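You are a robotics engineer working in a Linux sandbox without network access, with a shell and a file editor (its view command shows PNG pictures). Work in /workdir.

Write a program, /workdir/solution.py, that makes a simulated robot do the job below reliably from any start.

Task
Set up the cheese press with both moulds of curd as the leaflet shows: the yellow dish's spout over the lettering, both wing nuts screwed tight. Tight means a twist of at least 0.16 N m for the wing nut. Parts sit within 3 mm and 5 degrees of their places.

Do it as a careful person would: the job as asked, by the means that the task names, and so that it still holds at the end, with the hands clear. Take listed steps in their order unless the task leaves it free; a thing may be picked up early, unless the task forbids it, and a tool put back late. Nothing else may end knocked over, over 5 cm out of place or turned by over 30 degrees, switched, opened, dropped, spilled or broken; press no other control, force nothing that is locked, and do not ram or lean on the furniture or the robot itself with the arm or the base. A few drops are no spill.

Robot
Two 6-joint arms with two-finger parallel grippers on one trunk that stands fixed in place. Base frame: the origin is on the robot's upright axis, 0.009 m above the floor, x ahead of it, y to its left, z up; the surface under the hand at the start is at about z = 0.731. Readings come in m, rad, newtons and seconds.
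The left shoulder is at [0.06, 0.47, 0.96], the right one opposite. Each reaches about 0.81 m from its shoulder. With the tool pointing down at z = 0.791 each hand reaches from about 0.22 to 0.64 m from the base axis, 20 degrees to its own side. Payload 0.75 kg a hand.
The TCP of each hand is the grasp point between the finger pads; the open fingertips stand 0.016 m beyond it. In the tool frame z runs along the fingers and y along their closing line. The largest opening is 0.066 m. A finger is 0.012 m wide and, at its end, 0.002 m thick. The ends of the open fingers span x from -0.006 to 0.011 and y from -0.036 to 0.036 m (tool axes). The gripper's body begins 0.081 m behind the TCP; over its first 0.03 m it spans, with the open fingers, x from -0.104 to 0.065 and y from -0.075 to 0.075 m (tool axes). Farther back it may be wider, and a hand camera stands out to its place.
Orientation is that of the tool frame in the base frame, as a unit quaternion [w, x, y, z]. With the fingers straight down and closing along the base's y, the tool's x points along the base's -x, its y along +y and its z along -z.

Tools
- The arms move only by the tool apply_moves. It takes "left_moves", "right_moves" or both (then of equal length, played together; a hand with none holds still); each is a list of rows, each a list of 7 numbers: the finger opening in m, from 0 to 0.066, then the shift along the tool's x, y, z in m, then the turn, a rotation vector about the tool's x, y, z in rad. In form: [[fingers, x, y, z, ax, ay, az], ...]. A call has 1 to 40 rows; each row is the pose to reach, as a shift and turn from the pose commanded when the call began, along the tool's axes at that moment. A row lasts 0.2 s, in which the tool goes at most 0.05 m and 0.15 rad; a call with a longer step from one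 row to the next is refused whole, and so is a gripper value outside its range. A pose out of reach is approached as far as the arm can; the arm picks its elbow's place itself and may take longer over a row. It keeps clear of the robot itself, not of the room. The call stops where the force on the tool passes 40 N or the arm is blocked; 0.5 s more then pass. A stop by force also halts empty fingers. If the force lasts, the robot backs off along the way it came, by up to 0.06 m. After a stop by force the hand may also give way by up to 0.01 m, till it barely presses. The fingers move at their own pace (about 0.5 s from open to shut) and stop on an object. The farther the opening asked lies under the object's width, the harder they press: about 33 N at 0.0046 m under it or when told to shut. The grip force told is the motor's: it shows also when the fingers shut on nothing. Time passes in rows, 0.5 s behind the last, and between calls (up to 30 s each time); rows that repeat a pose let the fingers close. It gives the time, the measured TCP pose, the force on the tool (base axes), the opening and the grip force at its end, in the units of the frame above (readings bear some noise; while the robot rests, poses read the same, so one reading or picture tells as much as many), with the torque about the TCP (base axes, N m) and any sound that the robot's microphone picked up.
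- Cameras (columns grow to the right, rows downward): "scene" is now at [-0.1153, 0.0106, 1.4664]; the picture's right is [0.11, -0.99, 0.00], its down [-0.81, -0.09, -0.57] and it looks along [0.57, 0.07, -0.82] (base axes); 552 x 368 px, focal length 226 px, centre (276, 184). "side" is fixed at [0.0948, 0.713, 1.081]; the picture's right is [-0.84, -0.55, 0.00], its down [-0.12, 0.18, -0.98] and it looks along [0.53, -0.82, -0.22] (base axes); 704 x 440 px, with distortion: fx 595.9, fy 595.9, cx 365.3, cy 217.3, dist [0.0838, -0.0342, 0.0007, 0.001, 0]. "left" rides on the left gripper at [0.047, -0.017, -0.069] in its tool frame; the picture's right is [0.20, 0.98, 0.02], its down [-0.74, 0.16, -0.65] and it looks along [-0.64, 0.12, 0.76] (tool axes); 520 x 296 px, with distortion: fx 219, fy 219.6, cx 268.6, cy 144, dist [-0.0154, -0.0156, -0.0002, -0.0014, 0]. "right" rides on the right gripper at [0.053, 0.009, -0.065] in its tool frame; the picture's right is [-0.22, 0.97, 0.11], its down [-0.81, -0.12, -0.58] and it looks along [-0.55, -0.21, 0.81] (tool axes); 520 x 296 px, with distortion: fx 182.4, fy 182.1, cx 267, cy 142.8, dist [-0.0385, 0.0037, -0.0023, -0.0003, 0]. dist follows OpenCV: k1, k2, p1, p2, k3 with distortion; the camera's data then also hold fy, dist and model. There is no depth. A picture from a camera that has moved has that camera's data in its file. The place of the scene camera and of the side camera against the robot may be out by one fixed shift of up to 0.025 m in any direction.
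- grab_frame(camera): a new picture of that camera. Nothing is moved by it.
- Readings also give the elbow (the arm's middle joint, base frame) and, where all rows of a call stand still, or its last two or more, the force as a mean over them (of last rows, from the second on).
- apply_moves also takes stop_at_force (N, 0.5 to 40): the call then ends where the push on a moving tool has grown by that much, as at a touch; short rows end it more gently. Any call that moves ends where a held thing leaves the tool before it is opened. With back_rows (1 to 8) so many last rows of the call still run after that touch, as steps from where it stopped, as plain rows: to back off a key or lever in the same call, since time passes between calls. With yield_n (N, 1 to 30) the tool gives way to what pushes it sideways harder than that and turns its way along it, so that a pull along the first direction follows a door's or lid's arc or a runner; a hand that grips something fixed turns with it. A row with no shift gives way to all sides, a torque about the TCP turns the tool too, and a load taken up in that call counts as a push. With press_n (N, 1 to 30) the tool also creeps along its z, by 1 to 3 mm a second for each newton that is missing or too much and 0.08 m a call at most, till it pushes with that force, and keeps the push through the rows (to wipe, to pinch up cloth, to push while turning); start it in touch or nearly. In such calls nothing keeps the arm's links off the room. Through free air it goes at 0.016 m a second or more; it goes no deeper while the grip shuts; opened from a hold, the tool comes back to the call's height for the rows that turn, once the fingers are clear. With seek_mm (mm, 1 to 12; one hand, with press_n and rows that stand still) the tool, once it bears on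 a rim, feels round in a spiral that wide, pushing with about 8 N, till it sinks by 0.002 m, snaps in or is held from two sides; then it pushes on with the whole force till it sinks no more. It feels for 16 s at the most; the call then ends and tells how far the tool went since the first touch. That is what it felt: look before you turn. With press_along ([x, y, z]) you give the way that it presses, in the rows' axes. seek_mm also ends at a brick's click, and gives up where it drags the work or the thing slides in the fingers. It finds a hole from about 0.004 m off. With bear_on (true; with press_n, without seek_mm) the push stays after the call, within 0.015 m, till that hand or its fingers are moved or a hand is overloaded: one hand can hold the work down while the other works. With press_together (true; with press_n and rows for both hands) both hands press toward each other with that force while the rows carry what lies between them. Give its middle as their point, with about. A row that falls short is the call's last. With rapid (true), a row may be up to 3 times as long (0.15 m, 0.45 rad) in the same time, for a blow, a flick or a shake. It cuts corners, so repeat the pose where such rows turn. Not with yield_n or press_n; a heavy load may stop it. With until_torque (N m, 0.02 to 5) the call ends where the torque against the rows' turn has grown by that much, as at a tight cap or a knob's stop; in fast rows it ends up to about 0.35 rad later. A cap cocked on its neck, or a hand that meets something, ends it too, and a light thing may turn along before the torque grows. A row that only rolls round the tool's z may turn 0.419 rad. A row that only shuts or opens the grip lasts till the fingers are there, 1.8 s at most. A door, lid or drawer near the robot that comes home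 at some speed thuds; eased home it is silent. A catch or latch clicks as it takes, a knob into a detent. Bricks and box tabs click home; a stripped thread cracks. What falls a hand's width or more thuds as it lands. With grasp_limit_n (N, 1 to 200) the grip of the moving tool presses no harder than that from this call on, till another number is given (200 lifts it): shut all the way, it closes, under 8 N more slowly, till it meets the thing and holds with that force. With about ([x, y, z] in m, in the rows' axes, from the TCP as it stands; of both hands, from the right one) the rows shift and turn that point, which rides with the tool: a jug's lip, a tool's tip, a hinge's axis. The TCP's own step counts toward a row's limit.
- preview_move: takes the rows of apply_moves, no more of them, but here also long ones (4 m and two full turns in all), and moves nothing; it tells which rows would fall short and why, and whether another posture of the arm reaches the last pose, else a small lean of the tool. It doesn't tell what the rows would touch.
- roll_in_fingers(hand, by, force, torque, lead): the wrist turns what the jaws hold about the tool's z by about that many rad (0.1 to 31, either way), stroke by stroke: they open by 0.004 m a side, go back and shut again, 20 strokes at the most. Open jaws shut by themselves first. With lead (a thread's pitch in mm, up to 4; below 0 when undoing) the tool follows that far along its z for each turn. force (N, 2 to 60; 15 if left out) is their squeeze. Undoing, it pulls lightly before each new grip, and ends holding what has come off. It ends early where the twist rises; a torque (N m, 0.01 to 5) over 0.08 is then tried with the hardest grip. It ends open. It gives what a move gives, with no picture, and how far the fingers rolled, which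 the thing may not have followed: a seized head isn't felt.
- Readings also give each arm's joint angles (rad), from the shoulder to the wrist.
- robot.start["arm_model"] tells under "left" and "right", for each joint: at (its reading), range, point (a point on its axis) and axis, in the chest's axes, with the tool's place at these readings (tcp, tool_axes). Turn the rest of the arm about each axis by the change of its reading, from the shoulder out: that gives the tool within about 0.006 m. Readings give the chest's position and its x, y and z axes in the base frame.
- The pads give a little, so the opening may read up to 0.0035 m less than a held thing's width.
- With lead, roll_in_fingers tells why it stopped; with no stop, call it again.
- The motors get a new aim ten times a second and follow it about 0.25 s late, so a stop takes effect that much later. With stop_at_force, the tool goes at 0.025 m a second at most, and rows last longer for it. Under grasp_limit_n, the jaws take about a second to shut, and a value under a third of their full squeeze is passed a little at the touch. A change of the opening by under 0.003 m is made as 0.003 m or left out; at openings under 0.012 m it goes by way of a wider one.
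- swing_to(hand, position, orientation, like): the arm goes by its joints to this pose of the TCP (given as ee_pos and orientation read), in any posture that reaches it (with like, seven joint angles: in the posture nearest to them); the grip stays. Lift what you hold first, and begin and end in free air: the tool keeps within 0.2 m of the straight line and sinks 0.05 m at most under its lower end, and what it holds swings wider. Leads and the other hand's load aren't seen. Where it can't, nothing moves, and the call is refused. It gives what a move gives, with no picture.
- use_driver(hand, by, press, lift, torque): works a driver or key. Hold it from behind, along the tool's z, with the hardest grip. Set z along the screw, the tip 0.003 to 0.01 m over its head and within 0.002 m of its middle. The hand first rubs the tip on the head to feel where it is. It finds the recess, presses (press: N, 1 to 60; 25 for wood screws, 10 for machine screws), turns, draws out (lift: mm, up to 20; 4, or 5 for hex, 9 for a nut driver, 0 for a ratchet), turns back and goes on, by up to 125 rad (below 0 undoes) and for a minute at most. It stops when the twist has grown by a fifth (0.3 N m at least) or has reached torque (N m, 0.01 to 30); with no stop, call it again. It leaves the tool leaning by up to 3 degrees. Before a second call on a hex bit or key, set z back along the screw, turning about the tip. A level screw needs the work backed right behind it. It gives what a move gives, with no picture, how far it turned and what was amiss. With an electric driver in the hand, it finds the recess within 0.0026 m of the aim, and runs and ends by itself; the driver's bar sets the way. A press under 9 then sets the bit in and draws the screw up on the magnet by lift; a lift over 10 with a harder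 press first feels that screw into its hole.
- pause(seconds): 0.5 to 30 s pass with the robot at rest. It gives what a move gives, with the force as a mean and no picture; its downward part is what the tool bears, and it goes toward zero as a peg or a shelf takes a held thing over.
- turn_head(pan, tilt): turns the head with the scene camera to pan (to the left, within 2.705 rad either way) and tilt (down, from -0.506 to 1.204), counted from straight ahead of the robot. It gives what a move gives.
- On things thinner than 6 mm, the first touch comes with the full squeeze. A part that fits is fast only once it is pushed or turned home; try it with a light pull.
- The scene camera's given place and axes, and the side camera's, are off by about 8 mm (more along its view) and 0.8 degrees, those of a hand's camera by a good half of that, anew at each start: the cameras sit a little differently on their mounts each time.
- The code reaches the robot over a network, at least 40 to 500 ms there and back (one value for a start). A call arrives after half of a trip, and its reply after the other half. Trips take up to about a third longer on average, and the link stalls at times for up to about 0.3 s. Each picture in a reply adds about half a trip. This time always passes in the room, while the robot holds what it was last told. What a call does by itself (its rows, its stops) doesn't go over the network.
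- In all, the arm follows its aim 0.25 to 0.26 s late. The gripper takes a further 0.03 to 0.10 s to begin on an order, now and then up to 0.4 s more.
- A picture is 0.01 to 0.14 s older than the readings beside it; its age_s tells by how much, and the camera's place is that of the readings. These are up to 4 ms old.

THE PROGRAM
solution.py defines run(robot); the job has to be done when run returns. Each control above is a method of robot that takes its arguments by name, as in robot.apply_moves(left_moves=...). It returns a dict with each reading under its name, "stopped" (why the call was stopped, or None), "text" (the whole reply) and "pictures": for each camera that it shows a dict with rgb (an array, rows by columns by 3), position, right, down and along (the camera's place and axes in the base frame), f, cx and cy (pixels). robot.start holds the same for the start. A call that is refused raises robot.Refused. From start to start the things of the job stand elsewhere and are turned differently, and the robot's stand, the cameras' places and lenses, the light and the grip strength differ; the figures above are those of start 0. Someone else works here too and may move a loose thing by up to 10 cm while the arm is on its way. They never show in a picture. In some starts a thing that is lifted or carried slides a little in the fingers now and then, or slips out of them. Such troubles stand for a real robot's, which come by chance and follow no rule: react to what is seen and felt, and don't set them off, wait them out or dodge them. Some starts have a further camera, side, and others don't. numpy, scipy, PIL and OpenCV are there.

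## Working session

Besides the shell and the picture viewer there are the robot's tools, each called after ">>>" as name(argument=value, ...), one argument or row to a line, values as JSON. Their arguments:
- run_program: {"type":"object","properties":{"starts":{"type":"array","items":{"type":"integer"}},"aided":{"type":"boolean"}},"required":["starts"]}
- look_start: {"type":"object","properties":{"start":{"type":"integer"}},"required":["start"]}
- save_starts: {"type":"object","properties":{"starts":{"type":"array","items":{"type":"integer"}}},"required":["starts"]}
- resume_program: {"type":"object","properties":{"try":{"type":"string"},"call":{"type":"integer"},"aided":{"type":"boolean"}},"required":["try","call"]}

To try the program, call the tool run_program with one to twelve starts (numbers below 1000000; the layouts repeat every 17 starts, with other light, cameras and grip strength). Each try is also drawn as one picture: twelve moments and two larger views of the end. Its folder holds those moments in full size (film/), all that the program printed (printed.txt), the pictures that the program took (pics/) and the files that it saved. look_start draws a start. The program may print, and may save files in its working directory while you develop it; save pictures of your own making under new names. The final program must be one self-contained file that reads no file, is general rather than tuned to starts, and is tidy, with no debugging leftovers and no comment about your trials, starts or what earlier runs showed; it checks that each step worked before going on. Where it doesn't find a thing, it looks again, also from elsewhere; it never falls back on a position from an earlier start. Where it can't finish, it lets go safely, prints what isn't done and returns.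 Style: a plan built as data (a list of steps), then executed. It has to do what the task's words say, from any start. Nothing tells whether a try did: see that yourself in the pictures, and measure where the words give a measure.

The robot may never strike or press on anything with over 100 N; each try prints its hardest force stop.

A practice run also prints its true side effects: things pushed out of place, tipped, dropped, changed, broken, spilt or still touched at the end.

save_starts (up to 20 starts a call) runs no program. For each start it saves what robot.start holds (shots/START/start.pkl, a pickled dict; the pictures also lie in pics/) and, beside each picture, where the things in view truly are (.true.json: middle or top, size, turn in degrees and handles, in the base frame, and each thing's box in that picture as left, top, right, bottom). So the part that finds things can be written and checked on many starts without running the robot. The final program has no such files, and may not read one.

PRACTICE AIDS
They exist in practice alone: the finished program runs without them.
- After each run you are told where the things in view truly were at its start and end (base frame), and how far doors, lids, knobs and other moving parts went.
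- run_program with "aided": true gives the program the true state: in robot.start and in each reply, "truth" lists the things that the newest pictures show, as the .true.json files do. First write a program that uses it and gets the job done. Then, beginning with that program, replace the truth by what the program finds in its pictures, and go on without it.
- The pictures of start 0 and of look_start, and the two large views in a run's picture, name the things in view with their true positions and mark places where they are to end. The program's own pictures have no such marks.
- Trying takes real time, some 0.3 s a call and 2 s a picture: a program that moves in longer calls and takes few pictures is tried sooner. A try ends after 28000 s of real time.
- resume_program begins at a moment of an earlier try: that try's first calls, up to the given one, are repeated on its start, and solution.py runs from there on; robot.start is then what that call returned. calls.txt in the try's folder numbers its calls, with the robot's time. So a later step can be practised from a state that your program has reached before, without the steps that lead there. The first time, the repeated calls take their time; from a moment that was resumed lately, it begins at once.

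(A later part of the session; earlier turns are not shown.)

```bash
cd /workdir && sed -n 165,205p src/10*; cat src/30* src/40*
```

```text
SHAPES = {
    "board": Shape(10).block(-np.array(BOARD), (*BOARD[:2], 0)).frame(*BOARD[:2], 0),
    "base": base_shape(), "dish": dish_shape(), "mould": mould_shape(),
    "follower": follower_shape(), "beam": beam_shape(), "nut": nut_shape(),
    "leaflet": Shape(10).block((-210, -152, -170), (210, 152, 0)).frame(210, 152, 0),
    "finger": Shape(3).lines((8.2, 2.4, 16), (15.5, 18, -20))
                      .lines((8.2, 0, 16), (-1.4, 0, 16), (-21.4, 5.4, -40)),
}

# Cross-sections of one finger in tool axes: z, least x, greatest x, inner y, outer y.
FINGER = MM * np.array([
    (16, -1.5, 8.2, 0, 2.4), (-20, -14.3, 16, 3.5, 18), (-30, -18, 18.5, 4.5, 22.5),
    (-42, -22, 25, 5.6, 27), (-50, -25, 28, 6.4, 28), (-58, -26, 27, 7, 28),
    (-66, -20, 19, 8, 30), (-82, -20, 19, 8, 36)])


class Gauge:
    """The size of this press against the shapes, common to all of its parts."""

    size = 1

    def __init__(self, scale):
        self.scale = scale

    def nudge(self, change):
        self.scale += change[0]


class Body:
    """Something whose pose is estimated."""

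    size = 6

    def __init__(self, T):
        self.T = T

    @property
    def at(self):
        return self.T[:3, 3]
# --------------------------------------------------------------------- scene

def finger_slabs(width):
    """The corners of each piece of both fingers, in tool axes."""
    return [np.array([(x, side * (width / 2 + y), z) for z, *xs, inner, outer in pair
                      for x in xs for y in (inner, outer)])
            for side in (-1, 1) for pair in zip(FINGER, FINGER[1:])]


def finger_balls():
    """Points all over one finger, with a radius that grows away from its tip."""
    balls = []
    for z in np.array([16, 12, 8, 3, -2, -8, -14, -20, -28, -36, -45, -55, -65, -76]) * MM:
        low, high, inner, outer = (np.interp(-z, -FINGER[:, 0], column) for column in FINGER.T[1:])
        balls += [(x, y, z, 0.03 * (16 * MM - z))
                  for x in np.linspace(low, high, int((high - low) / 0.012) + 3)
                  for y in (inner, outer)]
    return np.array(balls)


# Balls that make up the gripper, in tool axes: x, y, z, radius.
FINGER_BALLS = finger_balls()
GRIPPER_BALLS = MM * np.array([
    *product((-20, 20), (-54, -27, 0, 27, 54), [-102], [24]), (60, 8, -88, 27), (60, -8, -88, 27),
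    (-50, 0, -112, 33), (-76, 0, -116, 37), (0, 0, -145, 45), (0, 0, -175, 42)])
PAD = np.array([3.3, 0, 13]) * MM


def hand_balls(width):
    finger = FINGER_BALLS + (0, width / 2, 0, 0)
    return np.r_[finger, finger * (1, -1, 1, 1), GRIPPER_BALLS]


def carried(T, balls):
    return np.c_[apply(T, balls[:, :3]), balls[:, 3]]


def link_balls(linkage, q):
    shoulder, _, elbow, wrist, *_ = linkage.chain(q + linkage.errors[:6])[1]
    return np.insert(np.r_[np.linspace(shoulder, elbow, 6), np.linspace(elbow, wrist, 9)], 3, 0.042, 1)


@dataclass
class Stance:
    """One arm's readings at one moment."""

    linkage: Linkage
    q: np.ndarray
    reading: np.ndarray
    width: float

    @property
    def T(self):
        return self.linkage.true_pose(self.q, self.reading)

    def balls(self):
        """Balls that enclose the arm without its fingers: x, y, z, radius."""
        return np.r_[link_balls(self.linkage, self.q), carried(self.T, GRIPPER_BALLS)]


class HandView(View):
    """A picture from a hand's camera, whose pose follows from the arm's."""

    def __init__(self, picture, stance):
        super().__init__(picture)
        self.stance = stance
        self.told_mount = inv(stance.reading) @ self.T

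    def expected(self):
        return self.stance.T @ self.stance.linkage.mount

    def tie(self):
        scale = np.diag(1 / spread(0.6 * MM, 0.15 * DEG))
        linkage, expected = self.stance.linkage, self.expected()
        return scale @ twist(self.T, expected), {
            self: scale, linkage: -scale @ linkage.sensitivity(self.stance.q, expected[:3, 3])}


def camera_mount(views):
    """Where a hand's camera sits against its fingers, which stand still in its pictures."""
    mean = copy(views[0])
    mean.T, mean.image = mean.told_mount, np.mean([view.image for view in views], 0)
    fingers = [Part("finger", pose(np.diag([1, side, 1]), (0, side * mean.stance.width / 2, 0)),
                    Gauge(1)) for side in (-1, 1)]
    slack = spread(np.array([2.5, 2.5, 4]) * MM, 0.005)
    adjust([mean], fingers, [anchor(mean, slack)], (14, 10, *COARSE, 0.7, 0.7))
    return mean.T


def linkage_tie(linkage):
    scale = np.diag(1 / linkage.SPREAD)
    return lambda: (-scale @ linkage.errors, {linkage: scale})


def gauge_tie(gauge):
    return lambda: (np.array([0.97 - gauge.scale]) / 0.03, {gauge: np.array([[1 / 0.03]])})


# How each kind may rest: turn about its x, height of its origin, and the headings to try.
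RESTS = {
    "dish": [(0, 0, range(0, 360, 6))],
    "beam": [(0, 0, range(0, 180, 2))],
    "mould": [(0, 0, [0]), (20, 2, range(0, 360, 45))],
    "follower": [(0, 0, [0]), (21, 2, range(0, 360, 45))],
    "nut": [(0, 0, range(0, 180, 12))],
}
TOPPLED = {
    "dish": [(180, 23, range(0, 360, 6))],
    "beam": [(90, 16, range(0, 180, 2))],
    "mould": [(90, 29, range(0, 360, 10))],
    "follower": [(109, 28, range(0, 360, 12))],
    "nut": [(95, 10, range(0, 360, 15)), (120, 13, range(0, 360, 15))],
}
PLATFORM = (0.21, 0.845)    # front edge and top of the robot's own platform
KINDS = ["dish", "beam", "mould", "mould", "follower", "follower", "nut", "nut"]
KEYED = {"dish": 2 * np.pi, "beam": np.pi}    # the turn after which these kinds fit again
CONVINCING = {"dish": 0.55, "beam": 0.62, "mould": 0.42, "follower": 0.45, "nut": 0.35}
CLEAR = 0.72    # a likeness that needs no second opinion
FLAT = np.array([0.02, 0.02, 0.2 * MM, 0.002, 0.002, 0.3])
LOOSE = np.array([0.02, 0.02, 0.008, 0.2, 0.2, 0.3])
RESTING = np.array([0.008, 0.008, MM, 0.005, 0.005, 0.1])
SNUG = np.array([0.5 * MM, 0.5 * MM, 0.2 * MM, 0.002, 0.002, 0.006])
ON_STUD = np.array([0.004, 0.004, 1.5 * MM, 0.01, 0.01, 0.3])
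GRIPPED = spread(2.5 * MM, 0.08)


def around(point, reach):
    return np.c_[point[:2] - reach, point[:2] + reach]


def level(height):
    return lambda grid: np.full(grid.shape[:-1], height)


def find_press(overview):
    """The board and the base that a picture from the head most likely shows."""
    found = []
    headings = np.arange(-120, -59, 2) * DEG
    boards = [Part("board", pose(rz(angle)), Gauge(0.965)) for angle in headings]
    for board in Sweep([overview], [(0.15, 1), (-0.9, 0.9)], level(0.75), 6 * MM).best(boards, 6):
        board.gauge = gauge = Gauge(0.965)
        slack = np.array([0.03, 0.03, 0.01, 0.01, 0.01, 0.1])
        adjust([overview], [board], [anchor(board, slack), gauge_tie(gauge)], MEDIUM)
        board.T = pose(righted(board.T), board.at)
        sweep = Sweep([overview], around(board.at, np.array([0.2, 0.4])), level(board.at[2]), 4 * MM)
        for base in sweep.best([Part("base", pose(rz(angle)), gauge) for angle in headings], 2):
            adjust([overview], [base], [anchor(base, FLAT)], MEDIUM)
            base.T = pose(righted(base.T), [*base.at[:2], board.at[2]])
            found.append((likeness([overview], [board], [base]) * likeness([overview], [base]),
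                          board, base))
    return max(found, key=lambda entry: entry[0])[1:]


class Scene:
    """What is known of the things on the table."""

    def __init__(self, board, base):
        self.board, self.base, self.gauge = board, base, board.gauge
        self.parts = [base]
        self.seated = {("base", 0): base}
        self.leaflet = None
        self.last_seen = {}    # for the kinds of which a part has gone missing

    def area(self):
        return around(self.board.at - (0.02, 0, 0), np.array([0.28, 0.58]))

    def loose(self, kind=None):
        return [part for part in self.parts
                if part not in self.seated.values() and kind in (None, part.kind)]

    def missing(self):
        return list((Counter(KINDS) - Counter(part.kind for part in self.parts)).elements())

    def lose(self, part):
        self.parts.remove(part)
        self.seated = {place: other for place, other in self.seated.items() if other is not part}
        self.last_seen[part.kind] = part.at

    def move_press(self, T):
        change = T @ inv(self.base.T)
        for part in self.seated.values():
            part.T = change @ part.T

    def fit_press(self, views, blurs, free=(), ties=()):
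        """Fit the press as a whole, with any free parts at it; tell how alike it looks."""
        base = self.base
        stack = {part: base.local(part.at)[2] * self.gauge.scale
                 for part in self.seated.values() if part not in (base, *free)}
        standing = pose(righted(base.T), [*base.at[:2], self.board.at[2]])
        ties = [*ties, anchor(base, RESTING, standing), *(anchor(part, GRIPPED) for part in free),
                *(bond(part, base, SNUG) for part in stack)]
        adjust(views, [base, *stack, *free], ties, blurs, self.parts)
        for part, height in stack.items():
            relative = inv(base.T) @ part.T
            part.T = base.T @ pose(righted(relative), [*relative[:2, 3], height])
        return likeness(views, [base, *stack], self.parts)

    def lettering(self, views):
        """How much paler the base's near face is in the middle, where a lettered plate would be."""
        total = weight = 0.0
        for view, side in product(views, (-1, 1)):
            patches = [[self.base.spot(side * x, -64.4, z) for x in xs for z in (11, 15, 20)]
                       for xs in (range(5, 55, 2), range(80, 105))]
            pixels, _ = view.project(patches)
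            if view.sees(pixels).all() and self.base.local(view.at)[1] < -0.09:
                middle, end = view.sample(pixels)[..., 2].mean(1) + 6
                size = norm(pixels[0, 2] - pixels[0, 0]) ** 2
                total, weight = total + size * np.log(middle / end), weight + size
        return total / weight if weight else np.nan

    def calibrate(self, overview, views, rough):
        """Fit both arms and the known parts to all pictures at once."""
        things = [self.board, *self.parts]
        ties = [anchor(overview, spread(0.012, 0.015)), gauge_tie(self.gauge),
                anchor(self.board, np.array([0.1, 0.1, 0.03, 1e-4, 1e-4, 0.3])),
                *map(linkage_tie, {view.stance.linkage for view in views}),
                *(view.tie for view in views)]
        for part in self.parts:
            flat = tilt(part.T) < 3 * DEG and abs(part.at[2] - self.board.at[2]) < 3 * MM
            if flat:
                part.T = pose(righted(part.T), [*part.at[:2], self.board.at[2]])
            ties.append(bond(part, self.board, FLAT if flat else LOOSE))
        if rough:
            held = [anchor(thing, spread(0.003, 0.005)) for thing in things]
            adjust(views, things, ties + held, (16, 12, 10, 8, 6, 5, 4), self.parts)
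        adjust([overview, *views], things, ties, MEDIUM if rough else FINE, self.parts)

    def floor(self, grid):
        """Height of the board or table under points, eased over the board's edge."""
        local = self.board.local(np.insert(grid[..., :2], 2, self.board.at[2], axis=-1))
        beyond = (np.abs(local[..., :2]) - np.array(BOARD[:2]) * MM).max(-1)
        return self.board.at[2] - BOARD[2] * MM * np.clip(beyond / 0.04 + 0.5, 0, 1)

    def find_leaflet(self, views):
        sheets = [Part("leaflet", self.board.T @ pose(rx(60 * DEG), (x, 0.24, 0.12)), Gauge(1))
                  for x in np.arange(-0.15, 0.16, 0.05)]
        for sheet in sheets:
            adjust(views, [sheet], [anchor(sheet, FLAT * 3)], COARSE)
        self.leaflet = max(sheets, key=lambda sheet: likeness(views, [sheet]))

    def search(self, kind, views, area, rests=RESTS):
        """The likeliest part of a kind that the pictures show besides the known ones, if any."""
        known = self.parts
        sweep = Sweep([view.without([self.board, self.leaflet, *known]) for view in views],
                      area, self.floor, 2.5 * MM)
        poses = [Part(kind, pose(rz(angle * DEG) @ rx(turn * DEG), UP * height * MM), self.gauge)
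                 for turn, height, headings in rests[kind] for angle in headings]

        def fitted(part):
            near = [view for view in views if len(view.outline(part)[0]) > 8]
            adjust(near, [part], [anchor(part, LOOSE)], FINE if kind == "nut" else MEDIUM, known)
            return likeness(near, [part], known) * self.has_room(part, known), part

        def best(parts):
            return max(map(fitted, parts), key=lambda entry: entry[0])

        guesses = list(sweep.best(poses, 5))
        if kind == "dish":
            guesses += [dish.posed(dish.T @ pose(rz(np.pi))) for dish in guesses[:2]]
        _, part = best(guesses)
        jolts = np.r_[np.zeros((1, 3)), np.eye(3), -np.eye(3)] * 0.1 * min(part.shape.radius, 0.07)
        score, part = best(part.posed(shifted(part.T, jolt)) for jolt in jolts)
        return part if score > CONVINCING[kind] else None

    def gaps(self, balls, skip=None, reach=0.03):
        """How far each ball stays from the things on the table, up to reach."""
        gaps = np.full(len(balls), reach)
        for thing in [self.leaflet, *self.parts]:
            near = norm(balls[:, :3] - thing.at) - balls[:, 3] < thing.shape.radius + reach
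            if thing is not skip and near.any():
                gaps[near] = np.minimum(gaps[near], thing.distance(balls[near, :3]) - balls[near, 3])
        return gaps

    def heights(self, balls):
        """How far each ball stays from the table, the board and the robot's platform."""
        points = balls[:, :3]
        table = points[:, 2] - self.board.spot(0, 0, -BOARD[2])[2]
        platform = np.maximum(points[:, 0] - PLATFORM[0], points[:, 2] - PLATFORM[1])
        return np.min([table, self.board.distance(points), platform], 0) - balls[:, 3]

    def has_room(self, part, others):
        points = part.world(part.shape.points)
        core = points + 0.3 * (points.mean(0) - points)
        return (min(other.distance(core).min() for other in [self.board, *others]) > -2 * MM
                and all(norm(part.at - other.at) > 0.02 for other in others
                        if other.kind == part.kind))


# ----------------------------------------------------------------------- arms

class Machine:
    """The robot, with its newest readings."""

    def __init__(self, robot):
        self.robot, self.readings = robot, dict(robot.start)
        self.pictures = {}    # those taken since the last move

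    def call(self, control, **arguments):
        try:
            reply = getattr(self.robot, control)(**arguments)
        except self.robot.Refused as refusal:
            raise Setback(f"{control} was refused: {refusal}") from refusal
        self.readings.update(reply)
        self.pictures = {**self.pictures, **reply["pictures"]} if control == "grab_frame" else {}
        return reply

    def picture(self, camera):
        if camera not in self.pictures:
            self.call("grab_frame", camera=camera)
        return self.pictures[camera]


class Arm:
    """Moves one soft arm to true poses, leading each joint by its friction and sag."""

    FRICTION = np.array([2, 13, 8, 3, 4, 4]) * 1e-3
    SAG = np.array([0, 41, 21, 30, 30, 0]) * 1e-3
    load = hold = None    # the part in the fingers, and its pose in the tool's axes

    def __init__(self, machine, side):
        self.machine, self.side, self.linkage = machine, side, Linkage(side)
        self.command = self.stance().reading
        self.opening = OPEN
        self.friction, self.trim = self.FRICTION, np.zeros(6)

    def read(self, name):
        return np.array(self.machine.readings[f"{self.side}_{name}"])

    def stance(self):
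        R = Rotation.from_quat(np.roll(self.read("orientation"), -1)).as_matrix()
        return Stance(self.linkage, np.delete(self.read("joint angles"), 2) * self.linkage.signs,
                      pose(R, self.read("ee_pos")), float(self.read("grip_width")))

    @property
    def T(self):
        return self.stance().T

    @property
    def q(self):
        stance = self.stance()
        exact = self.linkage.solve(stance.T)
        return exact if np.abs(exact - stance.q).max() < 0.05 else stance.q

    def balls(self):
        stance = self.stance()
        return np.r_[stance.balls(), carried(stance.T, hand_balls(stance.width)[::5])]

    def joints(self, T):
        q = self.linkage.solve(T)
        if np.min(leeway(q)) < 0:
            raise Setback(f"out of the {self.side} arm's reach")
        return q

    def led(self, q, sense):
        """The pose to command for joints that are to arrive from these directions."""
        axes, points, tool = self.linkage.chain(q)
        lever = (np.cross((points[3] + tool[:3, 3]) / 2 - points, UP) * axes).sum(1)
        aim = q + sense * self.friction + lever * self.SAG + self.trim
        return self.linkage.read_pose(aim)

    def play(self, commands, **options):
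        for first in range(0, len(commands), 40):
            batch = commands[first:first + 40]
            rows = [[float(self.opening), *twist(np.eye(4), inv(self.command) @ T).tolist()]
                    for T in batch]
            reply = self.machine.call("apply_moves", **{f"{self.side}_moves": rows}, **options)
            self.command = batch[-1]
            if self.load:
                self.load.T = self.T @ self.hold
            if reply["stopped"]:
                self.command = self.stance().reading
                raise Stopped(f"the {self.side} arm was stopped: {reply['stopped']}")

    def follow(self, path, free=True, **options):
        """Pass through joint readings, one a row. In free air the miss trims later leads."""
        commands, sense = [self.command], 0
        for before, q in zip([self.q, *path], path):
            sense = np.clip(sense + (q - before) / 1.2e-3, -1, 1)
            commands += line(commands[-1], self.led(q, sense), 0.048, 0.145)
        self.play(commands[1:] + commands[-1:], **options)
        if free:
            miss = 0.25 * (path[-1] - self.q)
            self.trim = np.clip(self.trim + miss, -0.02, 0.02)
            self.friction = np.clip(self.friction + miss * sense, 0, 2 * self.FRICTION)

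    def glide(self, end, step=0.015, free=True):
        """Go to a pose along a straight line."""
        self.follow(self.joints(np.array(line(self.T, end, step, min(0.11, 12 * step)))), free)

    def travel(self, route):
        """Go from each of these joint readings to the next by the joints' straight way."""
        path = []
        for start, end in zip(route, route[1:]):
            tools = [self.linkage.read_pose(q) for q in np.linspace(start, end, 11)]
            steps = np.array([twist(*pair) for pair in zip(tools, tools[1:])])
            rows = 10 * max(norm(steps[:, :3]).max() / 0.028, norm(steps[:, 3:]).max() / 0.11)
            path += list(np.linspace(start, end, int(np.ceil(rows)) + 1)[1:])
        self.follow(path or route[-1:])

    def reach(self, T, tolerance=1.5 * MM):
        for step in (0.008, 0.004, 0.004):
            self.glide(T, step)
            if norm(twist(self.T, T)[:3]) < tolerance:
                break

    def rise(self, height):
        """Go straight up, as far toward this height as the arm reaches."""
        path = self.linkage.solve(np.array(line(self.T, shifted(self.T, height * UP), 0.007, 1)))
        usable = np.logical_and.accumulate(leeway(path) > -0.05)
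        if usable.any():
            self.follow(path[usable])

    def feel_down(self, end, step, sway=0.0):
        """Sink straight onto a pose while the wrist sways the tool about, to find a way in."""
        over = shifted(end, (self.T[2, 3] - end[2, 3]) * UP)
        path = self.joints(np.array(line(over, end, step, 1)))
        rows = np.arange(len(path))[::-1, None]
        path[:, 3:] += sway / HAND * np.sin(rows * (1.15, 0.8, 0.5)) * np.minimum(rows / 4, 1)
        self.follow(path, free=False)

    def swing(self, q):
        """Go by the robot's own path, which also makes its commanded pose known."""
        T = self.led(q, np.sign(q - self.q))
        self.machine.call("swing_to", hand=self.side, position=T[:3, 3].tolist(),
                          orientation=np.roll(Rotation.from_matrix(T[:3, :3]).as_quat(), 1).tolist(),
                          like=np.insert(q * self.linkage.signs, 2, 0).tolist())
        self.command = T

    def grip(self, opening, **options):
        self.opening = np.clip(opening, 0, OPEN)
        self.play([self.led(self.q, 0)] * 2, **options)
        return self.stance().width
```

```bash
cd /workdir && cat src/45* src/50*
```

```text
# ------------------------------------------------------------------- planning

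# Where the pads may pinch each kind: x, y, z, turn of the tool, width, and a cost.
PINCHES = {
    "dish": [(x, y, 14, turn + flip, 3, cost) for flip in (0, 180) for x, y, turn, cost in [
        (0, 40.6, 0, 0), (-30, 40.6, 0, 1), (30, 40.6, 0, 1), (-30, -40.6, 0, 1), (30, -40.6, 0, 1),
        (-83, 0, 90, 2), (83, 0, 90, 2)]],
    "mould": [(0, 0, 53, 0, 58, 0)],
    "follower": [(0, 0, 33, 0, 25, 0)],
    "beam": [(x, 0, 9, 0, 32, abs(x) / 12) for x in (0, -20, 20, -40, 40, -80, 80, -116, 116)],
    "nut": [(0, 0, 5.5, 0, 19, 0), (0, 0, 15, 90, 50, 4)],
}
SYMMETRIES = {kind: np.array([pose(rz(angle * DEG)) for angle in range(0, 360, step)])
              for kind, step in dict(dish=360, mould=10, follower=10, beam=180, nut=180).items()}
LEVERS = np.array([0.65, 0.65, 0.45, 0.22, 0.25, 0.1])    # farthest travel per radian of each joint
ABOVE_FINGERS = 14 * DEG    # how far over its middle a hand's picture is free of the fingers
HOVER = 0.04
NEVER = 1e3


@dataclass(eq=False)
class Grasp:
    """A way to hold a part: the tool's pose in the part's axes."""

    T: np.ndarray
    width: float
    cost: float = 0.0

    @property
    def opening(self):
        return min(OPEN, self.width + 0.013)


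def grasps(part):
    found = []
    cants = (0, -10, 10, -16, 16, -21, 21) if part.kind == "beam" else (0,)
    for (*point, turn, width, cost), lean, cant in product(
            PINCHES[part.kind], np.arange(-67.5, 68, 7.5), cants):
        R = rz(turn * DEG) @ rx(cant * DEG) @ ry(lean * DEG) @ FINGERS_DOWN
        grasp = Grasp(pose(R, np.array(point) * MM * part.gauge.scale - R @ PAD),
                      width * MM * part.gauge.scale, cost + (cant / 12) ** 2)
        hand = carried(grasp.T, hand_balls(grasp.opening))
        rise = max(0, 2 * MM - (hand[:, 2] - hand[:, 3]).min())
        grasp.T = shifted(grasp.T, rise * UP)
        body = carried(part.T @ grasp.T, GRIPPER_BALLS)
        if rise < 6 * MM and (part.distance(body[:, :3]) - body[:, 3]).min() > 2 * MM:
            found.append(grasp)
    return found


def cramp(q):
    """A cost that grows as joint readings near their limits."""
    room = leeway(q)
    return np.where(room > 0.06, (np.maximum(0.4 - room, 0) / 0.2) ** 2, NEVER)


def strain(linkage, tools, rise):
    """How awkward tool poses are for an arm, which must also reach a little above them."""
    raised = tools + pose(None, rise * UP) - np.eye(4)
    lean = np.arccos(np.clip(-tools[..., 2, 2], -1, 1))
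    return (lean / 0.7) ** 2 + np.maximum(cramp(linkage.solve(tools)), cramp(linkage.solve(raised)))


@dataclass
class Transfer:
    """One arm takes a part with the tool at a pose, maybe only to set it down on the way."""

    arm: Arm
    grasp: Grasp
    tool: np.ndarray
    cost: float
    stopover: np.ndarray = None


class Planner:
    """Chooses grasps, resting places, viewpoints and routes that the arms can manage."""

    def __init__(self, scene, arms):
        self.scene, self.arms = scene, arms
        self.tried = []    # transfers that have not got the present step done

    def other(self, arm):
        return self.arms[arm is self.arms[0]]

    def crowding(self, arm, tool, grasp, part, rise):
        """A cost that grows as the open hand, on its way down, comes near other things."""
        hand = carried(tool, hand_balls(grasp.opening))
        if self.scene.heights(hand).min() < -MM:
            return NEVER
        balls = np.r_[hand, hand + (0, 0, rise / 2, 0), hand + (0, 0, rise, 0),
                      link_balls(arm.linkage, arm.linkage.solve(tool))]
        gap = self.scene.gaps(balls, part, 0.014).min()
        return ((0.014 - gap) / 0.007) ** 2 + 10 * (gap < 2 * MM) if gap > -2 * MM else NEVER

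    def hold(self, arm, grasp, part, poses, rise=HOVER):
        """The easiest way to have a grasp on the part at one of these poses: cost and tool."""
        tools = (np.array(poses)[:, None] @ SYMMETRIES[part.kind] @ grasp.T).reshape(-1, 4, 4)
        strains = strain(arm.linkage, tools, rise)
        best = NEVER, None
        for index in np.argsort(strains):
            if strains[index] >= best[0]:
                break
            cost = strains[index] + self.crowding(arm, tools[index], grasp, part, rise)
            if cost < best[0]:
                best = cost, tools[index]
        return best

    def dislike(self, arm, grasp):
        return grasp.cost + 0.8 * sum(
            move.arm is arm and (np.abs(twist(move.grasp.T, grasp.T)) < spread(0.015, 0.2)).all()
            for move in self.tried)

    def holds(self, ways, part, poses, rise=HOVER):
        found = {way: self.hold(*way, part, poses, rise) for way in ways}
        return {way: (self.dislike(*way) + cost, tool) for way, (cost, tool) in found.items()
                if cost < NEVER}

    def transfer(self, part, goals, rise):
        """The next move of a part: to one of its goals, or to a place for a better grasp."""
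        ways = list(product(self.arms, grasps(part)))
        picks, places = self.holds(ways, part, [part.T]), self.holds(ways, part, goals, rise)
        options = [Transfer(*way, tool, cost + places[way][0])
                   for way, (cost, tool) in picks.items() if way in places]
        if picks and places and min((option.cost for option in options), default=NEVER) > 7:
            options += self.relays(part, picks, places)
        if not options:
            raise Setback(f"no arm can get at the {part.kind}")
        self.tried.append(min(options, key=lambda option: option.cost))
        return self.tried[-1]

    def resting_places(self, part):
        """Free, level places in front of the robot at which the part can stand."""
        scene, places = self.scene, []
        foot = part.shape.points[::3] * scene.gauge.scale * (1, 1, 0)
        angles = np.arange(0, 360 / len(SYMMETRIES[part.kind]), 20) * DEG
        front = scene.board.spot(0, -BOARD[1], 0)[0] - 0.13
        for x, y, angle in product(np.arange(max(front, 0.29), 0.63, 0.025),
                                   np.arange(-0.4, 0.41, 0.04), angles):
            T = pose(rz(angle), (x, y, 0))
            floor = scene.floor(apply(T, foot))
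            T[2, 3] = floor.max()
            if np.ptp(floor) < 3 * MM:
                balls = np.insert(apply(T, foot + 0.015 * UP), 3, 0, axis=1)
                if scene.gaps(balls, part).min() > 0.02 and balls[:, 0].min() > PLATFORM[0] + 0.04:
                    places.append(T)
        return np.array(places).reshape(-1, 4, 4)

    def relays(self, part, picks, places):
        spots = self.resting_places(part)
        variants = spots[:, None] @ SYMMETRIES[part.kind]

        def ranked(holds):
            ways = sorted(holds, key=lambda way: holds[way][0])[:40]
            return ways, np.array([
                holds[arm, grasp][0] + strain(arm.linkage, variants @ grasp.T, HOVER).min(1)
                for arm, grasp in ways])

        def easiest(holds, ways, costs, spot):
            tried = [(way, *self.hold(*way, part, [spot]))
                     for way in (ways[index] for index in np.argsort(costs)[:3])]
            return min(((way[1].cost + holds[way][0] + cost, way) for way, cost, _ in tried),
                       key=lambda entry: entry[0])

        (takers, taking), (setters, setting) = ranked(picks), ranked(places)
        for index in np.argsort(taking.min(0) + setting.min(0))[:25]:
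            first, way = easiest(picks, takers, taking[:, index], spots[index])
            second, _ = easiest(places, setters, setting[:, index], spots[index])
            if first + second < NEVER:
                yield Transfer(*way, picks[way][1], first + second + 5, spots[index])

    def clearance(self, arm):
        """A function that tells how far the arm and its load stay from all else."""
        hand, other = hand_balls(max(arm.opening, arm.stance().width)), self.other(arm).balls()
        if arm.load:
            rim = apply(arm.hold, arm.load.shape.points[::2] * self.scene.gauge.scale)
            hand = np.r_[hand, np.insert(rim, 3, 0, axis=1)]

        def gap(q):
            balls = np.r_[carried(arm.linkage.true_pose(q), hand), link_balls(arm.linkage, q)]
            apart = cdist(balls[:, :3], other[:, :3]) - balls[:, 3:] - other[:, 3]
            return min(self.scene.gaps(balls, arm.load).min(), self.scene.heights(balls).min(),
                       apart.min() - 0.02)

        return gap

    def route(self, arm, goal):
        """Joint readings to pass through on a short and clear way to the goal."""
        gap, start, risks = self.clearance(arm), arm.q, {}
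        least = min(0.009, gap(start), gap(goal)) - 3 * MM

        def detours(q):
            T = arm.linkage.true_pose(q)
            outward = rz(arm.linkage.bearing(T[:3, 3]))[:, 0]
            found = np.r_[
                arm.linkage.solve(np.array([
                    shifted(T, up * UP - back * outward)
                    for up, back in product((0.05, 0.1, 0.16, 0.23), (0, 0.07, 0.16))])),
                q - np.outer((0.2, 0.4), (0, 1, 0, 0, 0, 0))]
            return [q, *found[leeway(found) > 0.03]]

        def length(path):
            return norm(np.diff(path, axis=0) * LEVERS).sum()

        def risk(*leg):
            key = np.array(leg).tobytes()
            if key not in risks:
                risks[key] = 0
                samples = np.linspace(*leg, int(length(leg) / 0.015) + 1)
                for q in np.r_[samples[4::5], samples]:
                    room = gap(q)
                    if room < least:
                        risks[key] = NEVER
                        break
                    risks[key] += 0.3 * max(0, 1 - room / 0.03) ** 2
            return risks[key]

        best, chosen = NEVER, None
        for path in sorted(([start, *vias, goal] for vias in product(detours(start), detours(goal))),
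                           key=length):
            cost = length(path)
            for index in (0, 2, 1):
                cost += risk(*path[index:index + 2]) if cost < best else 0
            if cost < best:
                best, chosen = cost, path
        if chosen is None:
            raise Setback(f"no clear way for the {arm.side} arm")
        return chosen

    def viewpoint(self, arm, target, distances, cost):
        """Joint readings for a look at a point; cost tells how poor a pose of the camera is."""
        cameras = np.array([
            pose(rz(azimuth * DEG) @ rx(-(90 + dip) * DEG) @ rz(roll * DEG), target)
            @ pose(rx(-ABOVE_FINGERS), -distance * UP) for azimuth, dip, roll, distance
            in product(range(0, 360, 20), (22, 38, 55), (-70, -35, 0, 35, 70), distances)])
        q, gap = arm.linkage.solve(cameras @ inv(arm.linkage.mount)), self.clearance(arm)
        efforts = 0.3 * cramp(q) + 0.5 * norm((q - arm.q) * LEVERS)
        found = {}
        for index in np.argsort(efforts + 20 * norm(cameras[:, :3, 3] - target)):
            if len(found) < 90 and leeway(q[index]) > 0.1 and gap(q[index]) > 0.022:
                found[index] = efforts[index] + cost(cameras[index])
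        if not found:
            raise Setback(f"the {arm.side} arm finds no place to look from")
        return q[min(found, key=found.get)]
# -------------------------------------------------------------------- looking

# Poses of the right hand about its shoulder, mirrored for the left one:
# distance, bearing, height, and the tool's lean, roll and lean aside.
PARK = (0.32, -25, 1.03, 0, 0, 0)
SURVEY = [(0.42, -5, 0.99, 0, 5, 0), (0.55, 3, 0.98, 10, 70, 0), (0.60, 24, 1.0, 25, 145, 0),
          (0.50, 42, 1.0, 10, 60, -20), (0.34, 25, 0.99, 15, -25, 0), (0.53, 45, 1.0, 0, -45, 0),
          (0.62, 43, 1.0, 30, -135, 0), (0.48, 15, 0.99, 0, -80, 20)]


def station(arm, distance, bearing, height, lean, roll, aside):
    mirror = -SIDES[arm.side] * DEG
    point = arm.linkage.shoulder * [1, 1, 0] + rz(mirror * bearing) @ (distance, 0, height)
    return arm.joints(arm.linkage.reaching(point, lean * DEG, mirror * roll, mirror * aside))


def put_back(poses):
    for body, T in poses.items():
        body.T = T


class Eyes:
    """Takes pictures and keeps the scene up to date."""

    def __init__(self, machine, arms):
        self.machine, self.arms = machine, arms
        self.scene = self.head = None    # head is the survey's picture from the head
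        self.blanks = {}    # per arm a view with nothing hidden but its own fingers

    def hide_arms(self, view, own=None, arms=None):
        for arm in arms or self.arms:
            stance = arm.stance()
            for slab in finger_slabs(stance.width):
                view.hide_hull(apply(stance.T, slab))
            if arm is not own:
                view.hide_balls(stance.balls())
        return view

    def overview(self):
        view = View(self.machine.picture("scene"))
        if self.head is not None:
            view.T = self.head.T
        return self.hide_arms(view)

    def view(self, arm):
        view = HandView(self.machine.picture(arm.side), arm.stance())
        view.T = view.expected()
        return self.hide_arms(view, arm)

    def tour(self, arm):
        views = []
        for stop in SURVEY:
            arm.swing(station(arm, *stop))
            self.machine.call("pause", seconds=0.5)
            views.append(HandView(self.machine.picture(arm.side), arm.stance()))
        arm.swing(station(arm, *PARK))
        arm.linkage.mount = camera_mount(views)
        for view in views:
            view.T = view.expected()
            for slab in finger_slabs(view.stance.width):
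                view.hide_hull(apply(view.stance.T, slab))
        self.blanks[arm] = views[0]
        return views

    def survey(self, pan):
        """Find the press and its parts, and calibrate the cameras and arms against them."""
        for arm in self.arms:
            arm.linkage.errors = np.zeros(Linkage.size)
            arm.follow(arm.q + np.linspace(0, 1, 5)[1:, None] * [0, -0.22, 0.1, 0, 0.1, 0])
        for arm in self.arms:
            arm.swing(station(arm, *PARK))
        self.machine.call("turn_head", pan=pan, tilt=0.82)
        overview = self.overview()
        scene = Scene(*find_press(overview))
        views = [view for arm in self.arms for view in self.tour(arm)]
        scene.calibrate(overview, views, rough=True)
        if likeness(views, [scene.base]) < 0.4:
            raise Setback("cannot find the base of the press")
        scene.find_leaflet([overview])
        for kind in KINDS:
            scene.parts += filter(None, [scene.search(kind, [overview, *views], scene.area())])
        scene.calibrate(overview, views, rough=False)
        self.scene, self.head = scene, overview
        return [overview, *views]

    def locate(self, arm, part, slack, guesses=()):
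        """Fit one part to a hand's picture, if need be from other poses; tell the likeness."""
        view, others = self.view(arm), [other for other in self.scene.parts if other is not part]
        jolts = [rz(angle * DEG)[:, 0] * 5 * MM for angle in range(0, 360, 60)]
        best = -1
        for T in [part.T, *guesses, *(shifted(part.T, jolt) for jolt in jolts)]:
            for blurs in (MEDIUM, COARSE) if best < CLEAR else ():
                guess = part.posed(T)
                adjust([view], [guess], [anchor(guess, slack)], blurs, others)
                score = likeness([view], [guess], others)
                if score > best + 0.03:
                    best, part.T = score, guess.T
        return best

    def inspect(self, arms, part):
        """Fit a part and the press to the hands' pictures, as the first hand places them."""
        scene, views = self.scene, [self.view(arm) for arm in arms]
        ties = [anchor(view, spread(1.5 * MM, 0.3 * DEG)) for view in views[1:]]
        before = {body: body.T for body in [*views, *scene.parts]}
        best, fitted = 0.3, None
        for blurs in (MEDIUM, (16, 12, *COARSE)):
            score = scene.fit_press(views, blurs, [part], ties) if best < 0.6 else 0
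            if score > best + 0.03:
                best, fitted = score, {body: body.T for body in before}
            put_back(before)
        if fitted is None:
            raise Setback("the press is no longer where it was")
        put_back(fitted)
        if arms[0].load is part:
            arms[0].hold = inv(arms[0].T) @ part.T
        return likeness(views, [part], scene.parts)

    def doubt(self, arm, helper, part, guide):
        """A function that tells how ill the helper's camera places a part against its guide."""
        prior = np.diag(spread(3 * MM, 0.01) ** -2)
        lever = (part.shape.foot ** 2).sum(1).mean()
        weights = np.r_[1, 1, 0.7, 0, 0, lever * (part.kind in KEYED)]

        def information(view):
            own, other = (view.information(thing, self.scene.parts, part.at) + prior
                          for thing in (part, guide))
            return own @ np.linalg.solve(own + other, other)

        def cost(camera):
            view = self.hide_arms(self.blanks[helper].moved(camera), arms=[arm])
            return 2 * np.log(weights @ np.diag(np.linalg.inv(known + information(view))))

        known = information(self.view(arm))
        return cost
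```

```bash
cd /workdir && cat src/60* src/62*
```

```text
# ------------------------------------------------------------------- handling

# Where each kind belongs, in millimetres of the kind that guides it: distance from the middle,
# height at rest, height at which the guide begins, and how high its foot may seem when it is in.
SEATS = {
    "dish": ("base", 0, DECK, RAIL_TOP, 2.2),
    "mould": ("dish", RING_X, DISH_FLOOR, RING_TOP, 2),
    "follower": ("mould", 0, CURD_TOP, MOULD_TOP, 8),
    "beam": ("base", 0, DECK + DISH_FLOOR + CURD_TOP + FOLLOWER_TOP, STUD_TOP, 4),
    "nut": ("base", STUD_X, STUD_TOP - 5, STUD_TOP, 3.5),
}


class Seat:
    """One place on the press; side is -1 on the left, 1 on the right and 0 in the middle."""

    def __init__(self, scene, kind, side):
        guide, x, self.rest, self.entry, self.tolerance = SEATS[kind]
        self.guide = scene.seated.get((guide, side)) or scene.seated[guide, 0]
        self.kind, self.x = kind, side * x
        self.rise = max(HOVER, (self.entry - self.rest + 20) * MM)

    def point(self, height):
        return self.guide.spot(self.x, 0, height)

    def goals(self):
        turns = np.arange(0, 180, 15) * DEG if self.kind == "nut" else [0]
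        return [pose(righted(self.guide.T) @ rz(turn), self.point(self.rest)) for turn in turns]

    def turn(self, part):
        """How far the part has yet to turn about the upright."""
        period = KEYED.get(self.kind)
        return wrap(heading(self.guide.T) - heading(part.T), period) if period else 0.0

    def pose(self, part, height):
        return pose(rz(self.turn(part)) @ righted(part.T), self.point(height))

    def miss(self, part):
        return norm((part.at - self.point(self.rest))[:2]) + 0.1 * abs(self.turn(part))

    def holds(self, part):
        foot = part.world(part.shape.foot)
        height = self.guide.local(foot)[:, 2].max() / MM - self.rest
        return -6 < height < self.tolerance and self.miss(part) < (self.tolerance + 2.5) * MM

    def settle(self, part):
        """Take the height and level of a seated part from its seat."""
        relative = inv(self.guide.T) @ part.T
        place = np.array([self.x, 0, self.rest]) * MM * part.gauge.scale
        place[:2] += np.clip(relative[:2, 3] - place[:2], -1.2 * MM, 1.2 * MM)
        part.T = self.guide.T @ pose(righted(relative), place)


class Hands:
    """Takes parts up and puts them in their seats."""

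    def __init__(self, eyes):
        self.eyes, self.scene, self.arms = eyes, eyes.scene, eyes.arms
        self.planner = Planner(self.scene, self.arms)

    def go(self, arm, q):
        if np.abs(arm.q - q).max() > 0.03:
            arm.travel(self.planner.route(arm, q))

    def park(self, arm):
        self.go(arm, station(arm, *PARK))

    def park_both(self):
        with suppress(Setback):
            self.park(self.arms[1])
        for arm in self.arms:
            self.park(arm)

    def look_at(self, arm, target, distances, cost):
        arm.opening = OPEN
        self.go(arm, self.planner.viewpoint(arm, target, distances, cost))
        return self.eyes.view(arm)

    def observe(self, arm, part, seat):
        """Bring the other hand's camera to where this one works; give the arms that see it."""
        helper, target = self.planner.other(arm), seat.point(seat.entry + 8)
        if part.kind == "beam":
            target = max((seat.guide.spot(x, 0, seat.entry) for x in (-STUD_X, STUD_X)),
                         key=lambda stud: stud @ arm.T[:3, 0])
        with suppress(Setback):
            self.look_at(helper, target, (0.13, 0.17, 0.22, 0.3),
                         self.eyes.doubt(arm, helper, part, seat.guide))
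            return [arm, helper]
        return [arm]

    def pick(self, part, move):
        arm, relative = move.arm, inv(part.T) @ move.tool
        self.park(self.planner.other(arm))
        arm.opening = move.grasp.opening
        self.go(arm, arm.joints(shifted(move.tool, HOVER * UP)))
        for height in (0.55 * HOVER, 0):
            before = part.T
            if self.eyes.locate(arm, part, RESTING) < 0.4:
                part.T = before
                self.scene.lose(part)
                raise Setback(f"the {part.kind} is no longer where it was")
            if norm(part.at - before[:3, 3]) > 0.01:
                raise Setback(f"the {part.kind} has shifted")
            arm.reach(shifted(part.T @ relative, height * UP))
        width = arm.grip(0)
        if width < MM or not -7 * MM < width - move.grasp.width < 9 * MM:
            raise Setback(f"the fingers missed the {part.kind}")
        arm.load, arm.hold = part, inv(arm.T) @ part.T
        arm.rise(HOVER)
        self.check_hold(arm)

    def check_hold(self, arm):
        """See how the load sits in the fingers, where it may have slid or swung."""
        part, tool = arm.load, arm.T
        guesses = [shifted(turned(part.T, rot(tool[:3, 1] * angle * DEG), apply(tool, PAD)),
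                           -slide * MM * UP)
                   for angle, slide in ((0, 5), (10, 0), (-10, 0), (0, 10), (22, 3), (-22, 3))]
        if self.eyes.locate(arm, part, GRIPPED, guesses) < 0.3:
            part.T = tool @ arm.hold
            raise Setback(f"cannot see the {part.kind} in the fingers")
        arm.hold = inv(tool) @ part.T

    def watch(self, watchers):
        """Place the first arm's load against the press."""
        arm, part = watchers[0], watchers[0].load
        if self.eyes.inspect(watchers, part) < 0.5:
            self.check_hold(arm)
            self.eyes.inspect(watchers, part)

    def carry(self, arm, goals, rise):
        """Bring the load over the easiest of these poses, and give that pose."""
        grasp = Grasp(inv(arm.hold), arm.stance().width)
        _, tool = self.planner.hold(arm, grasp, arm.load, goals, rise)
        if tool is None:
            raise Setback(f"the {arm.load.kind} sits too awkwardly in the fingers")
        goal = tool @ arm.hold
        self.go(arm, arm.joints(shifted(tool, rise * UP)))
        self.check_hold(arm)
        return goal

    def release(self, arm, rise):
        arm.load = None
        arm.grip(arm.stance().width + 0.014)
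        arm.rise(rise)

    def set_down(self, arm, spots):
        spot = self.carry(arm, spots, HOVER)
        arm.feel_down(pose(righted(arm.load.T), spot[:3, 3] - 2 * MM * UP) @ inv(arm.hold), 3 * MM)
        self.release(arm, HOVER)

    def enter(self, watchers, seat, sway):
        """Line the load up over its seat and ease it in; tell whether it has entered."""
        arm, part = watchers[0], watchers[0].load
        for _ in range(3):
            arm.reach(seat.pose(part, seat.entry + 5) @ inv(arm.hold), 2 * MM)
            self.watch(watchers)
            if seat.miss(part) < 2.5 * MM:
                break
        arm.feel_down(seat.pose(part, seat.entry - 8) @ inv(arm.hold), 0.5 * MM, sway)
        self.watch(watchers)
        return part.at[2] < seat.point(seat.entry - 1.5)[2]

    def insert(self, arm, seat):
        part = arm.load
        self.carry(arm, seat.goals(), seat.rise)
        arm.glide(seat.pose(part, seat.entry + 14) @ inv(arm.hold), 0.008)
        watchers = self.observe(arm, part, seat)
        for sway in np.array([1, 1.5, 2.2, 3]) * MM:
            self.watch(watchers)
            if self.enter(watchers, seat, sway):
                break
            arm.glide(shifted(arm.T, 0.012 * UP), 0.004)
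        else:
            raise Setback(f"the {part.kind} does not go in")
        if seat.entry - seat.rest > 8:
            arm.feel_down(seat.pose(part, seat.rest - 3) @ inv(arm.hold), 1.5 * MM, 0.5 * MM)
        self.release(arm, HOVER)
        self.check_seat(watchers, part, seat)

    def check_seat(self, watchers, part, seat):
        """Accept a part that is seen in its seat, or that looks no worse when placed there."""
        seen, found = self.eyes.inspect(watchers, part), part.T
        if seen < 0.35 or not seat.holds(part):
            part.T = seat.pose(part, seat.rest)
            if self.eyes.inspect(watchers, part) < max(seen - 0.01, 0.35) or not seat.holds(part):
                part.T = found
                raise Setback(f"the {part.kind} does not sit right")
        seat.settle(part)

    def fit(self, kind, side):
        """Move a loose part of this kind to its seat, by way of a resting place if need be."""
        scene, seat = self.scene, Seat(self.scene, kind, side)
        if not scene.loose(kind):
            raise Setback(f"cannot find a {kind}")
        part = max(scene.loose(kind), key=lambda part: (
            seat.miss(part) < 0.04, side * scene.base.local(part.at)[0]))
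        for _ in range(4):
            move = self.planner.transfer(part, seat.goals(), seat.rise)
            self.pick(part, move)
            if move.stopover is None:
                self.insert(move.arm, seat)
                scene.seated[kind, side] = part
                self.planner.tried.clear()
                return
            self.set_down(move.arm, [move.stopover])
        raise Setback(f"found no good grasp on the {kind}")

    def set_aside(self, arm):
        arm.rise(HOVER)
        with suppress(Setback):
            self.park(self.planner.other(arm))
        self.set_down(arm, self.planner.resting_places(arm.load))

    def lower(self, arm):
        """Let the load down onto whatever is under it."""
        gap, tool = self.planner.clearance(arm), arm.T
        with suppress(Setback):
            while gap(arm.joints(shifted(tool, -3 * MM * UP))) > 0:
                tool = shifted(tool, -3 * MM * UP)
        with suppress(Setback):
            arm.glide(tool, 0.004, free=False)
        self.release(arm, HOVER)

    def recover(self):
        """Leave both hands empty and in free air after a setback."""
        for arm in self.arms:
            for put_away in (self.set_aside, self.set_aside, self.lower):
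                with suppress(Setback):
                    if arm.load and arm.grip(0) < MM:
                        self.scene.lose(arm.load)
                        arm.load = None
                    if arm.load:
                        put_away(arm)
            with suppress(Setback):
                if arm.opening == 0:
                    self.release(arm, HOVER)
                elif self.planner.clearance(arm)(arm.q) < 0.01:
                    arm.rise(HOVER)
# ------------------------------------------------------------------ searching

class Searcher:
    """Notices what has moved or is missing, and looks for it from new places."""

    def __init__(self, hands):
        self.hands, self.eyes, self.scene = hands, hands.eyes, hands.scene
        self.lookouts = []    # where the cameras have looked from so far

    def glimpses(self, target, count):
        """Pictures of a place on the table from directions that have not been used yet."""
        hands, views = self.hands, []
        target = np.r_[target[:2], self.scene.board.at[2]]
        arm = hands.arms[int(target[1] < 0)]

        def sameness(camera):
            return 5 * camera[2, 2] + sum(3 * np.exp(-(norm(camera[:3, 3] - lookout) / 0.15) ** 2)
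                                          for lookout in self.lookouts[-12:])

        for _ in range(count):
            with suppress(Setback):
                hands.park(hands.planner.other(arm))
                views.append(hands.look_at(arm, target, (0.26, 0.32, 0.4), sameness))
                self.lookouts.append(views[-1].at)
        return views

    def read_lettering(self, views):
        """Take the base to face away if its near face, seen closely, bears no lettering."""
        base = self.scene.base
        if not self.scene.lettering(views) > 0.2:
            close = self.hands.look_at(
                self.hands.arms[int(base.at[1] < 0)], base.spot(0, -64, 15), (0.17, 0.22, 0.3),
                lambda camera: -20 * camera[:3, 2] @ base.T[:3, 1])
            if self.scene.lettering([close]) < 0.08:
                base.T = base.T @ pose(rz(np.pi))

    def has_changed(self, overview, part):
        """Whether the head, which saw the part well at the survey, no longer sees it there."""
        earlier, blockers = self.eyes.head.moved(overview.T), self.scene.parts
        earlier.clear &= overview.clear
        then = likeness([earlier], [part], blockers)
        return then > 0.35 and likeness([overview], [part], blockers) < 0.45 * then

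    def find_press(self, overview):
        """Follow the press if the head sees it clearly better at another place."""
        scene, base = self.scene, self.scene.base
        before = {part: part.T for part in scene.parts}
        turns = [Part("base", pose(rz(heading(base.T) + angle * DEG)), scene.gauge)
                 for angle in range(-40, 41, 2)]
        sweep = Sweep([overview], around(base.at, 0.14), level(scene.board.at[2]), 4 * MM)
        best, found = likeness([overview], scene.seated.values(), scene.parts) + 0.2, before
        for guess in [base, *sweep.best(turns, 5)]:
            scene.move_press(guess.T)
            score = scene.fit_press([overview], FINE)
            if score > best:
                best, found = score, {part: part.T for part in scene.parts}
            put_back(before)
        if found is not before:
            put_back(found)
            scene.fit_press(self.glimpses(base.at, 2), COARSE)

    def find(self, kind, views, area):
        for rests in (RESTS, TOPPLED):
            yield from filter(None, [self.scene.search(kind, views, area, rests)])

    def add_likeliest(self, kind, views, area):
        scene = self.scene
        scene.parts += sorted(self.find(kind, views, area),
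                              key=lambda part: likeness(views, [part], scene.parts))[-1:]

    def take_stock(self, thorough):
        """Bring the scene up to date; if thorough, the arms get out of the picture first."""
        scene = self.scene
        if thorough:
            self.hands.park_both()
        views = [self.eyes.overview()]
        if thorough:
            self.find_press(views[0])
        for part in scene.loose():
            if self.has_changed(views[0], part):
                scene.lose(part)
        for kind in scene.missing():
            if kind in scene.last_seen:
                views += self.glimpses(scene.last_seen[kind], 3)
                self.add_likeliest(kind, views, around(scene.last_seen[kind], 0.17))
        if scene.missing():
            for y, x in product((0.42, 0.15, -0.15, -0.42), (0.4, 0.62)):
                views += self.glimpses(np.array([x, y + scene.board.at[1] / 2]), 2)
            for kind in scene.missing():
                self.add_likeliest(kind, views, scene.area() + (-0.08, 0.08))
```

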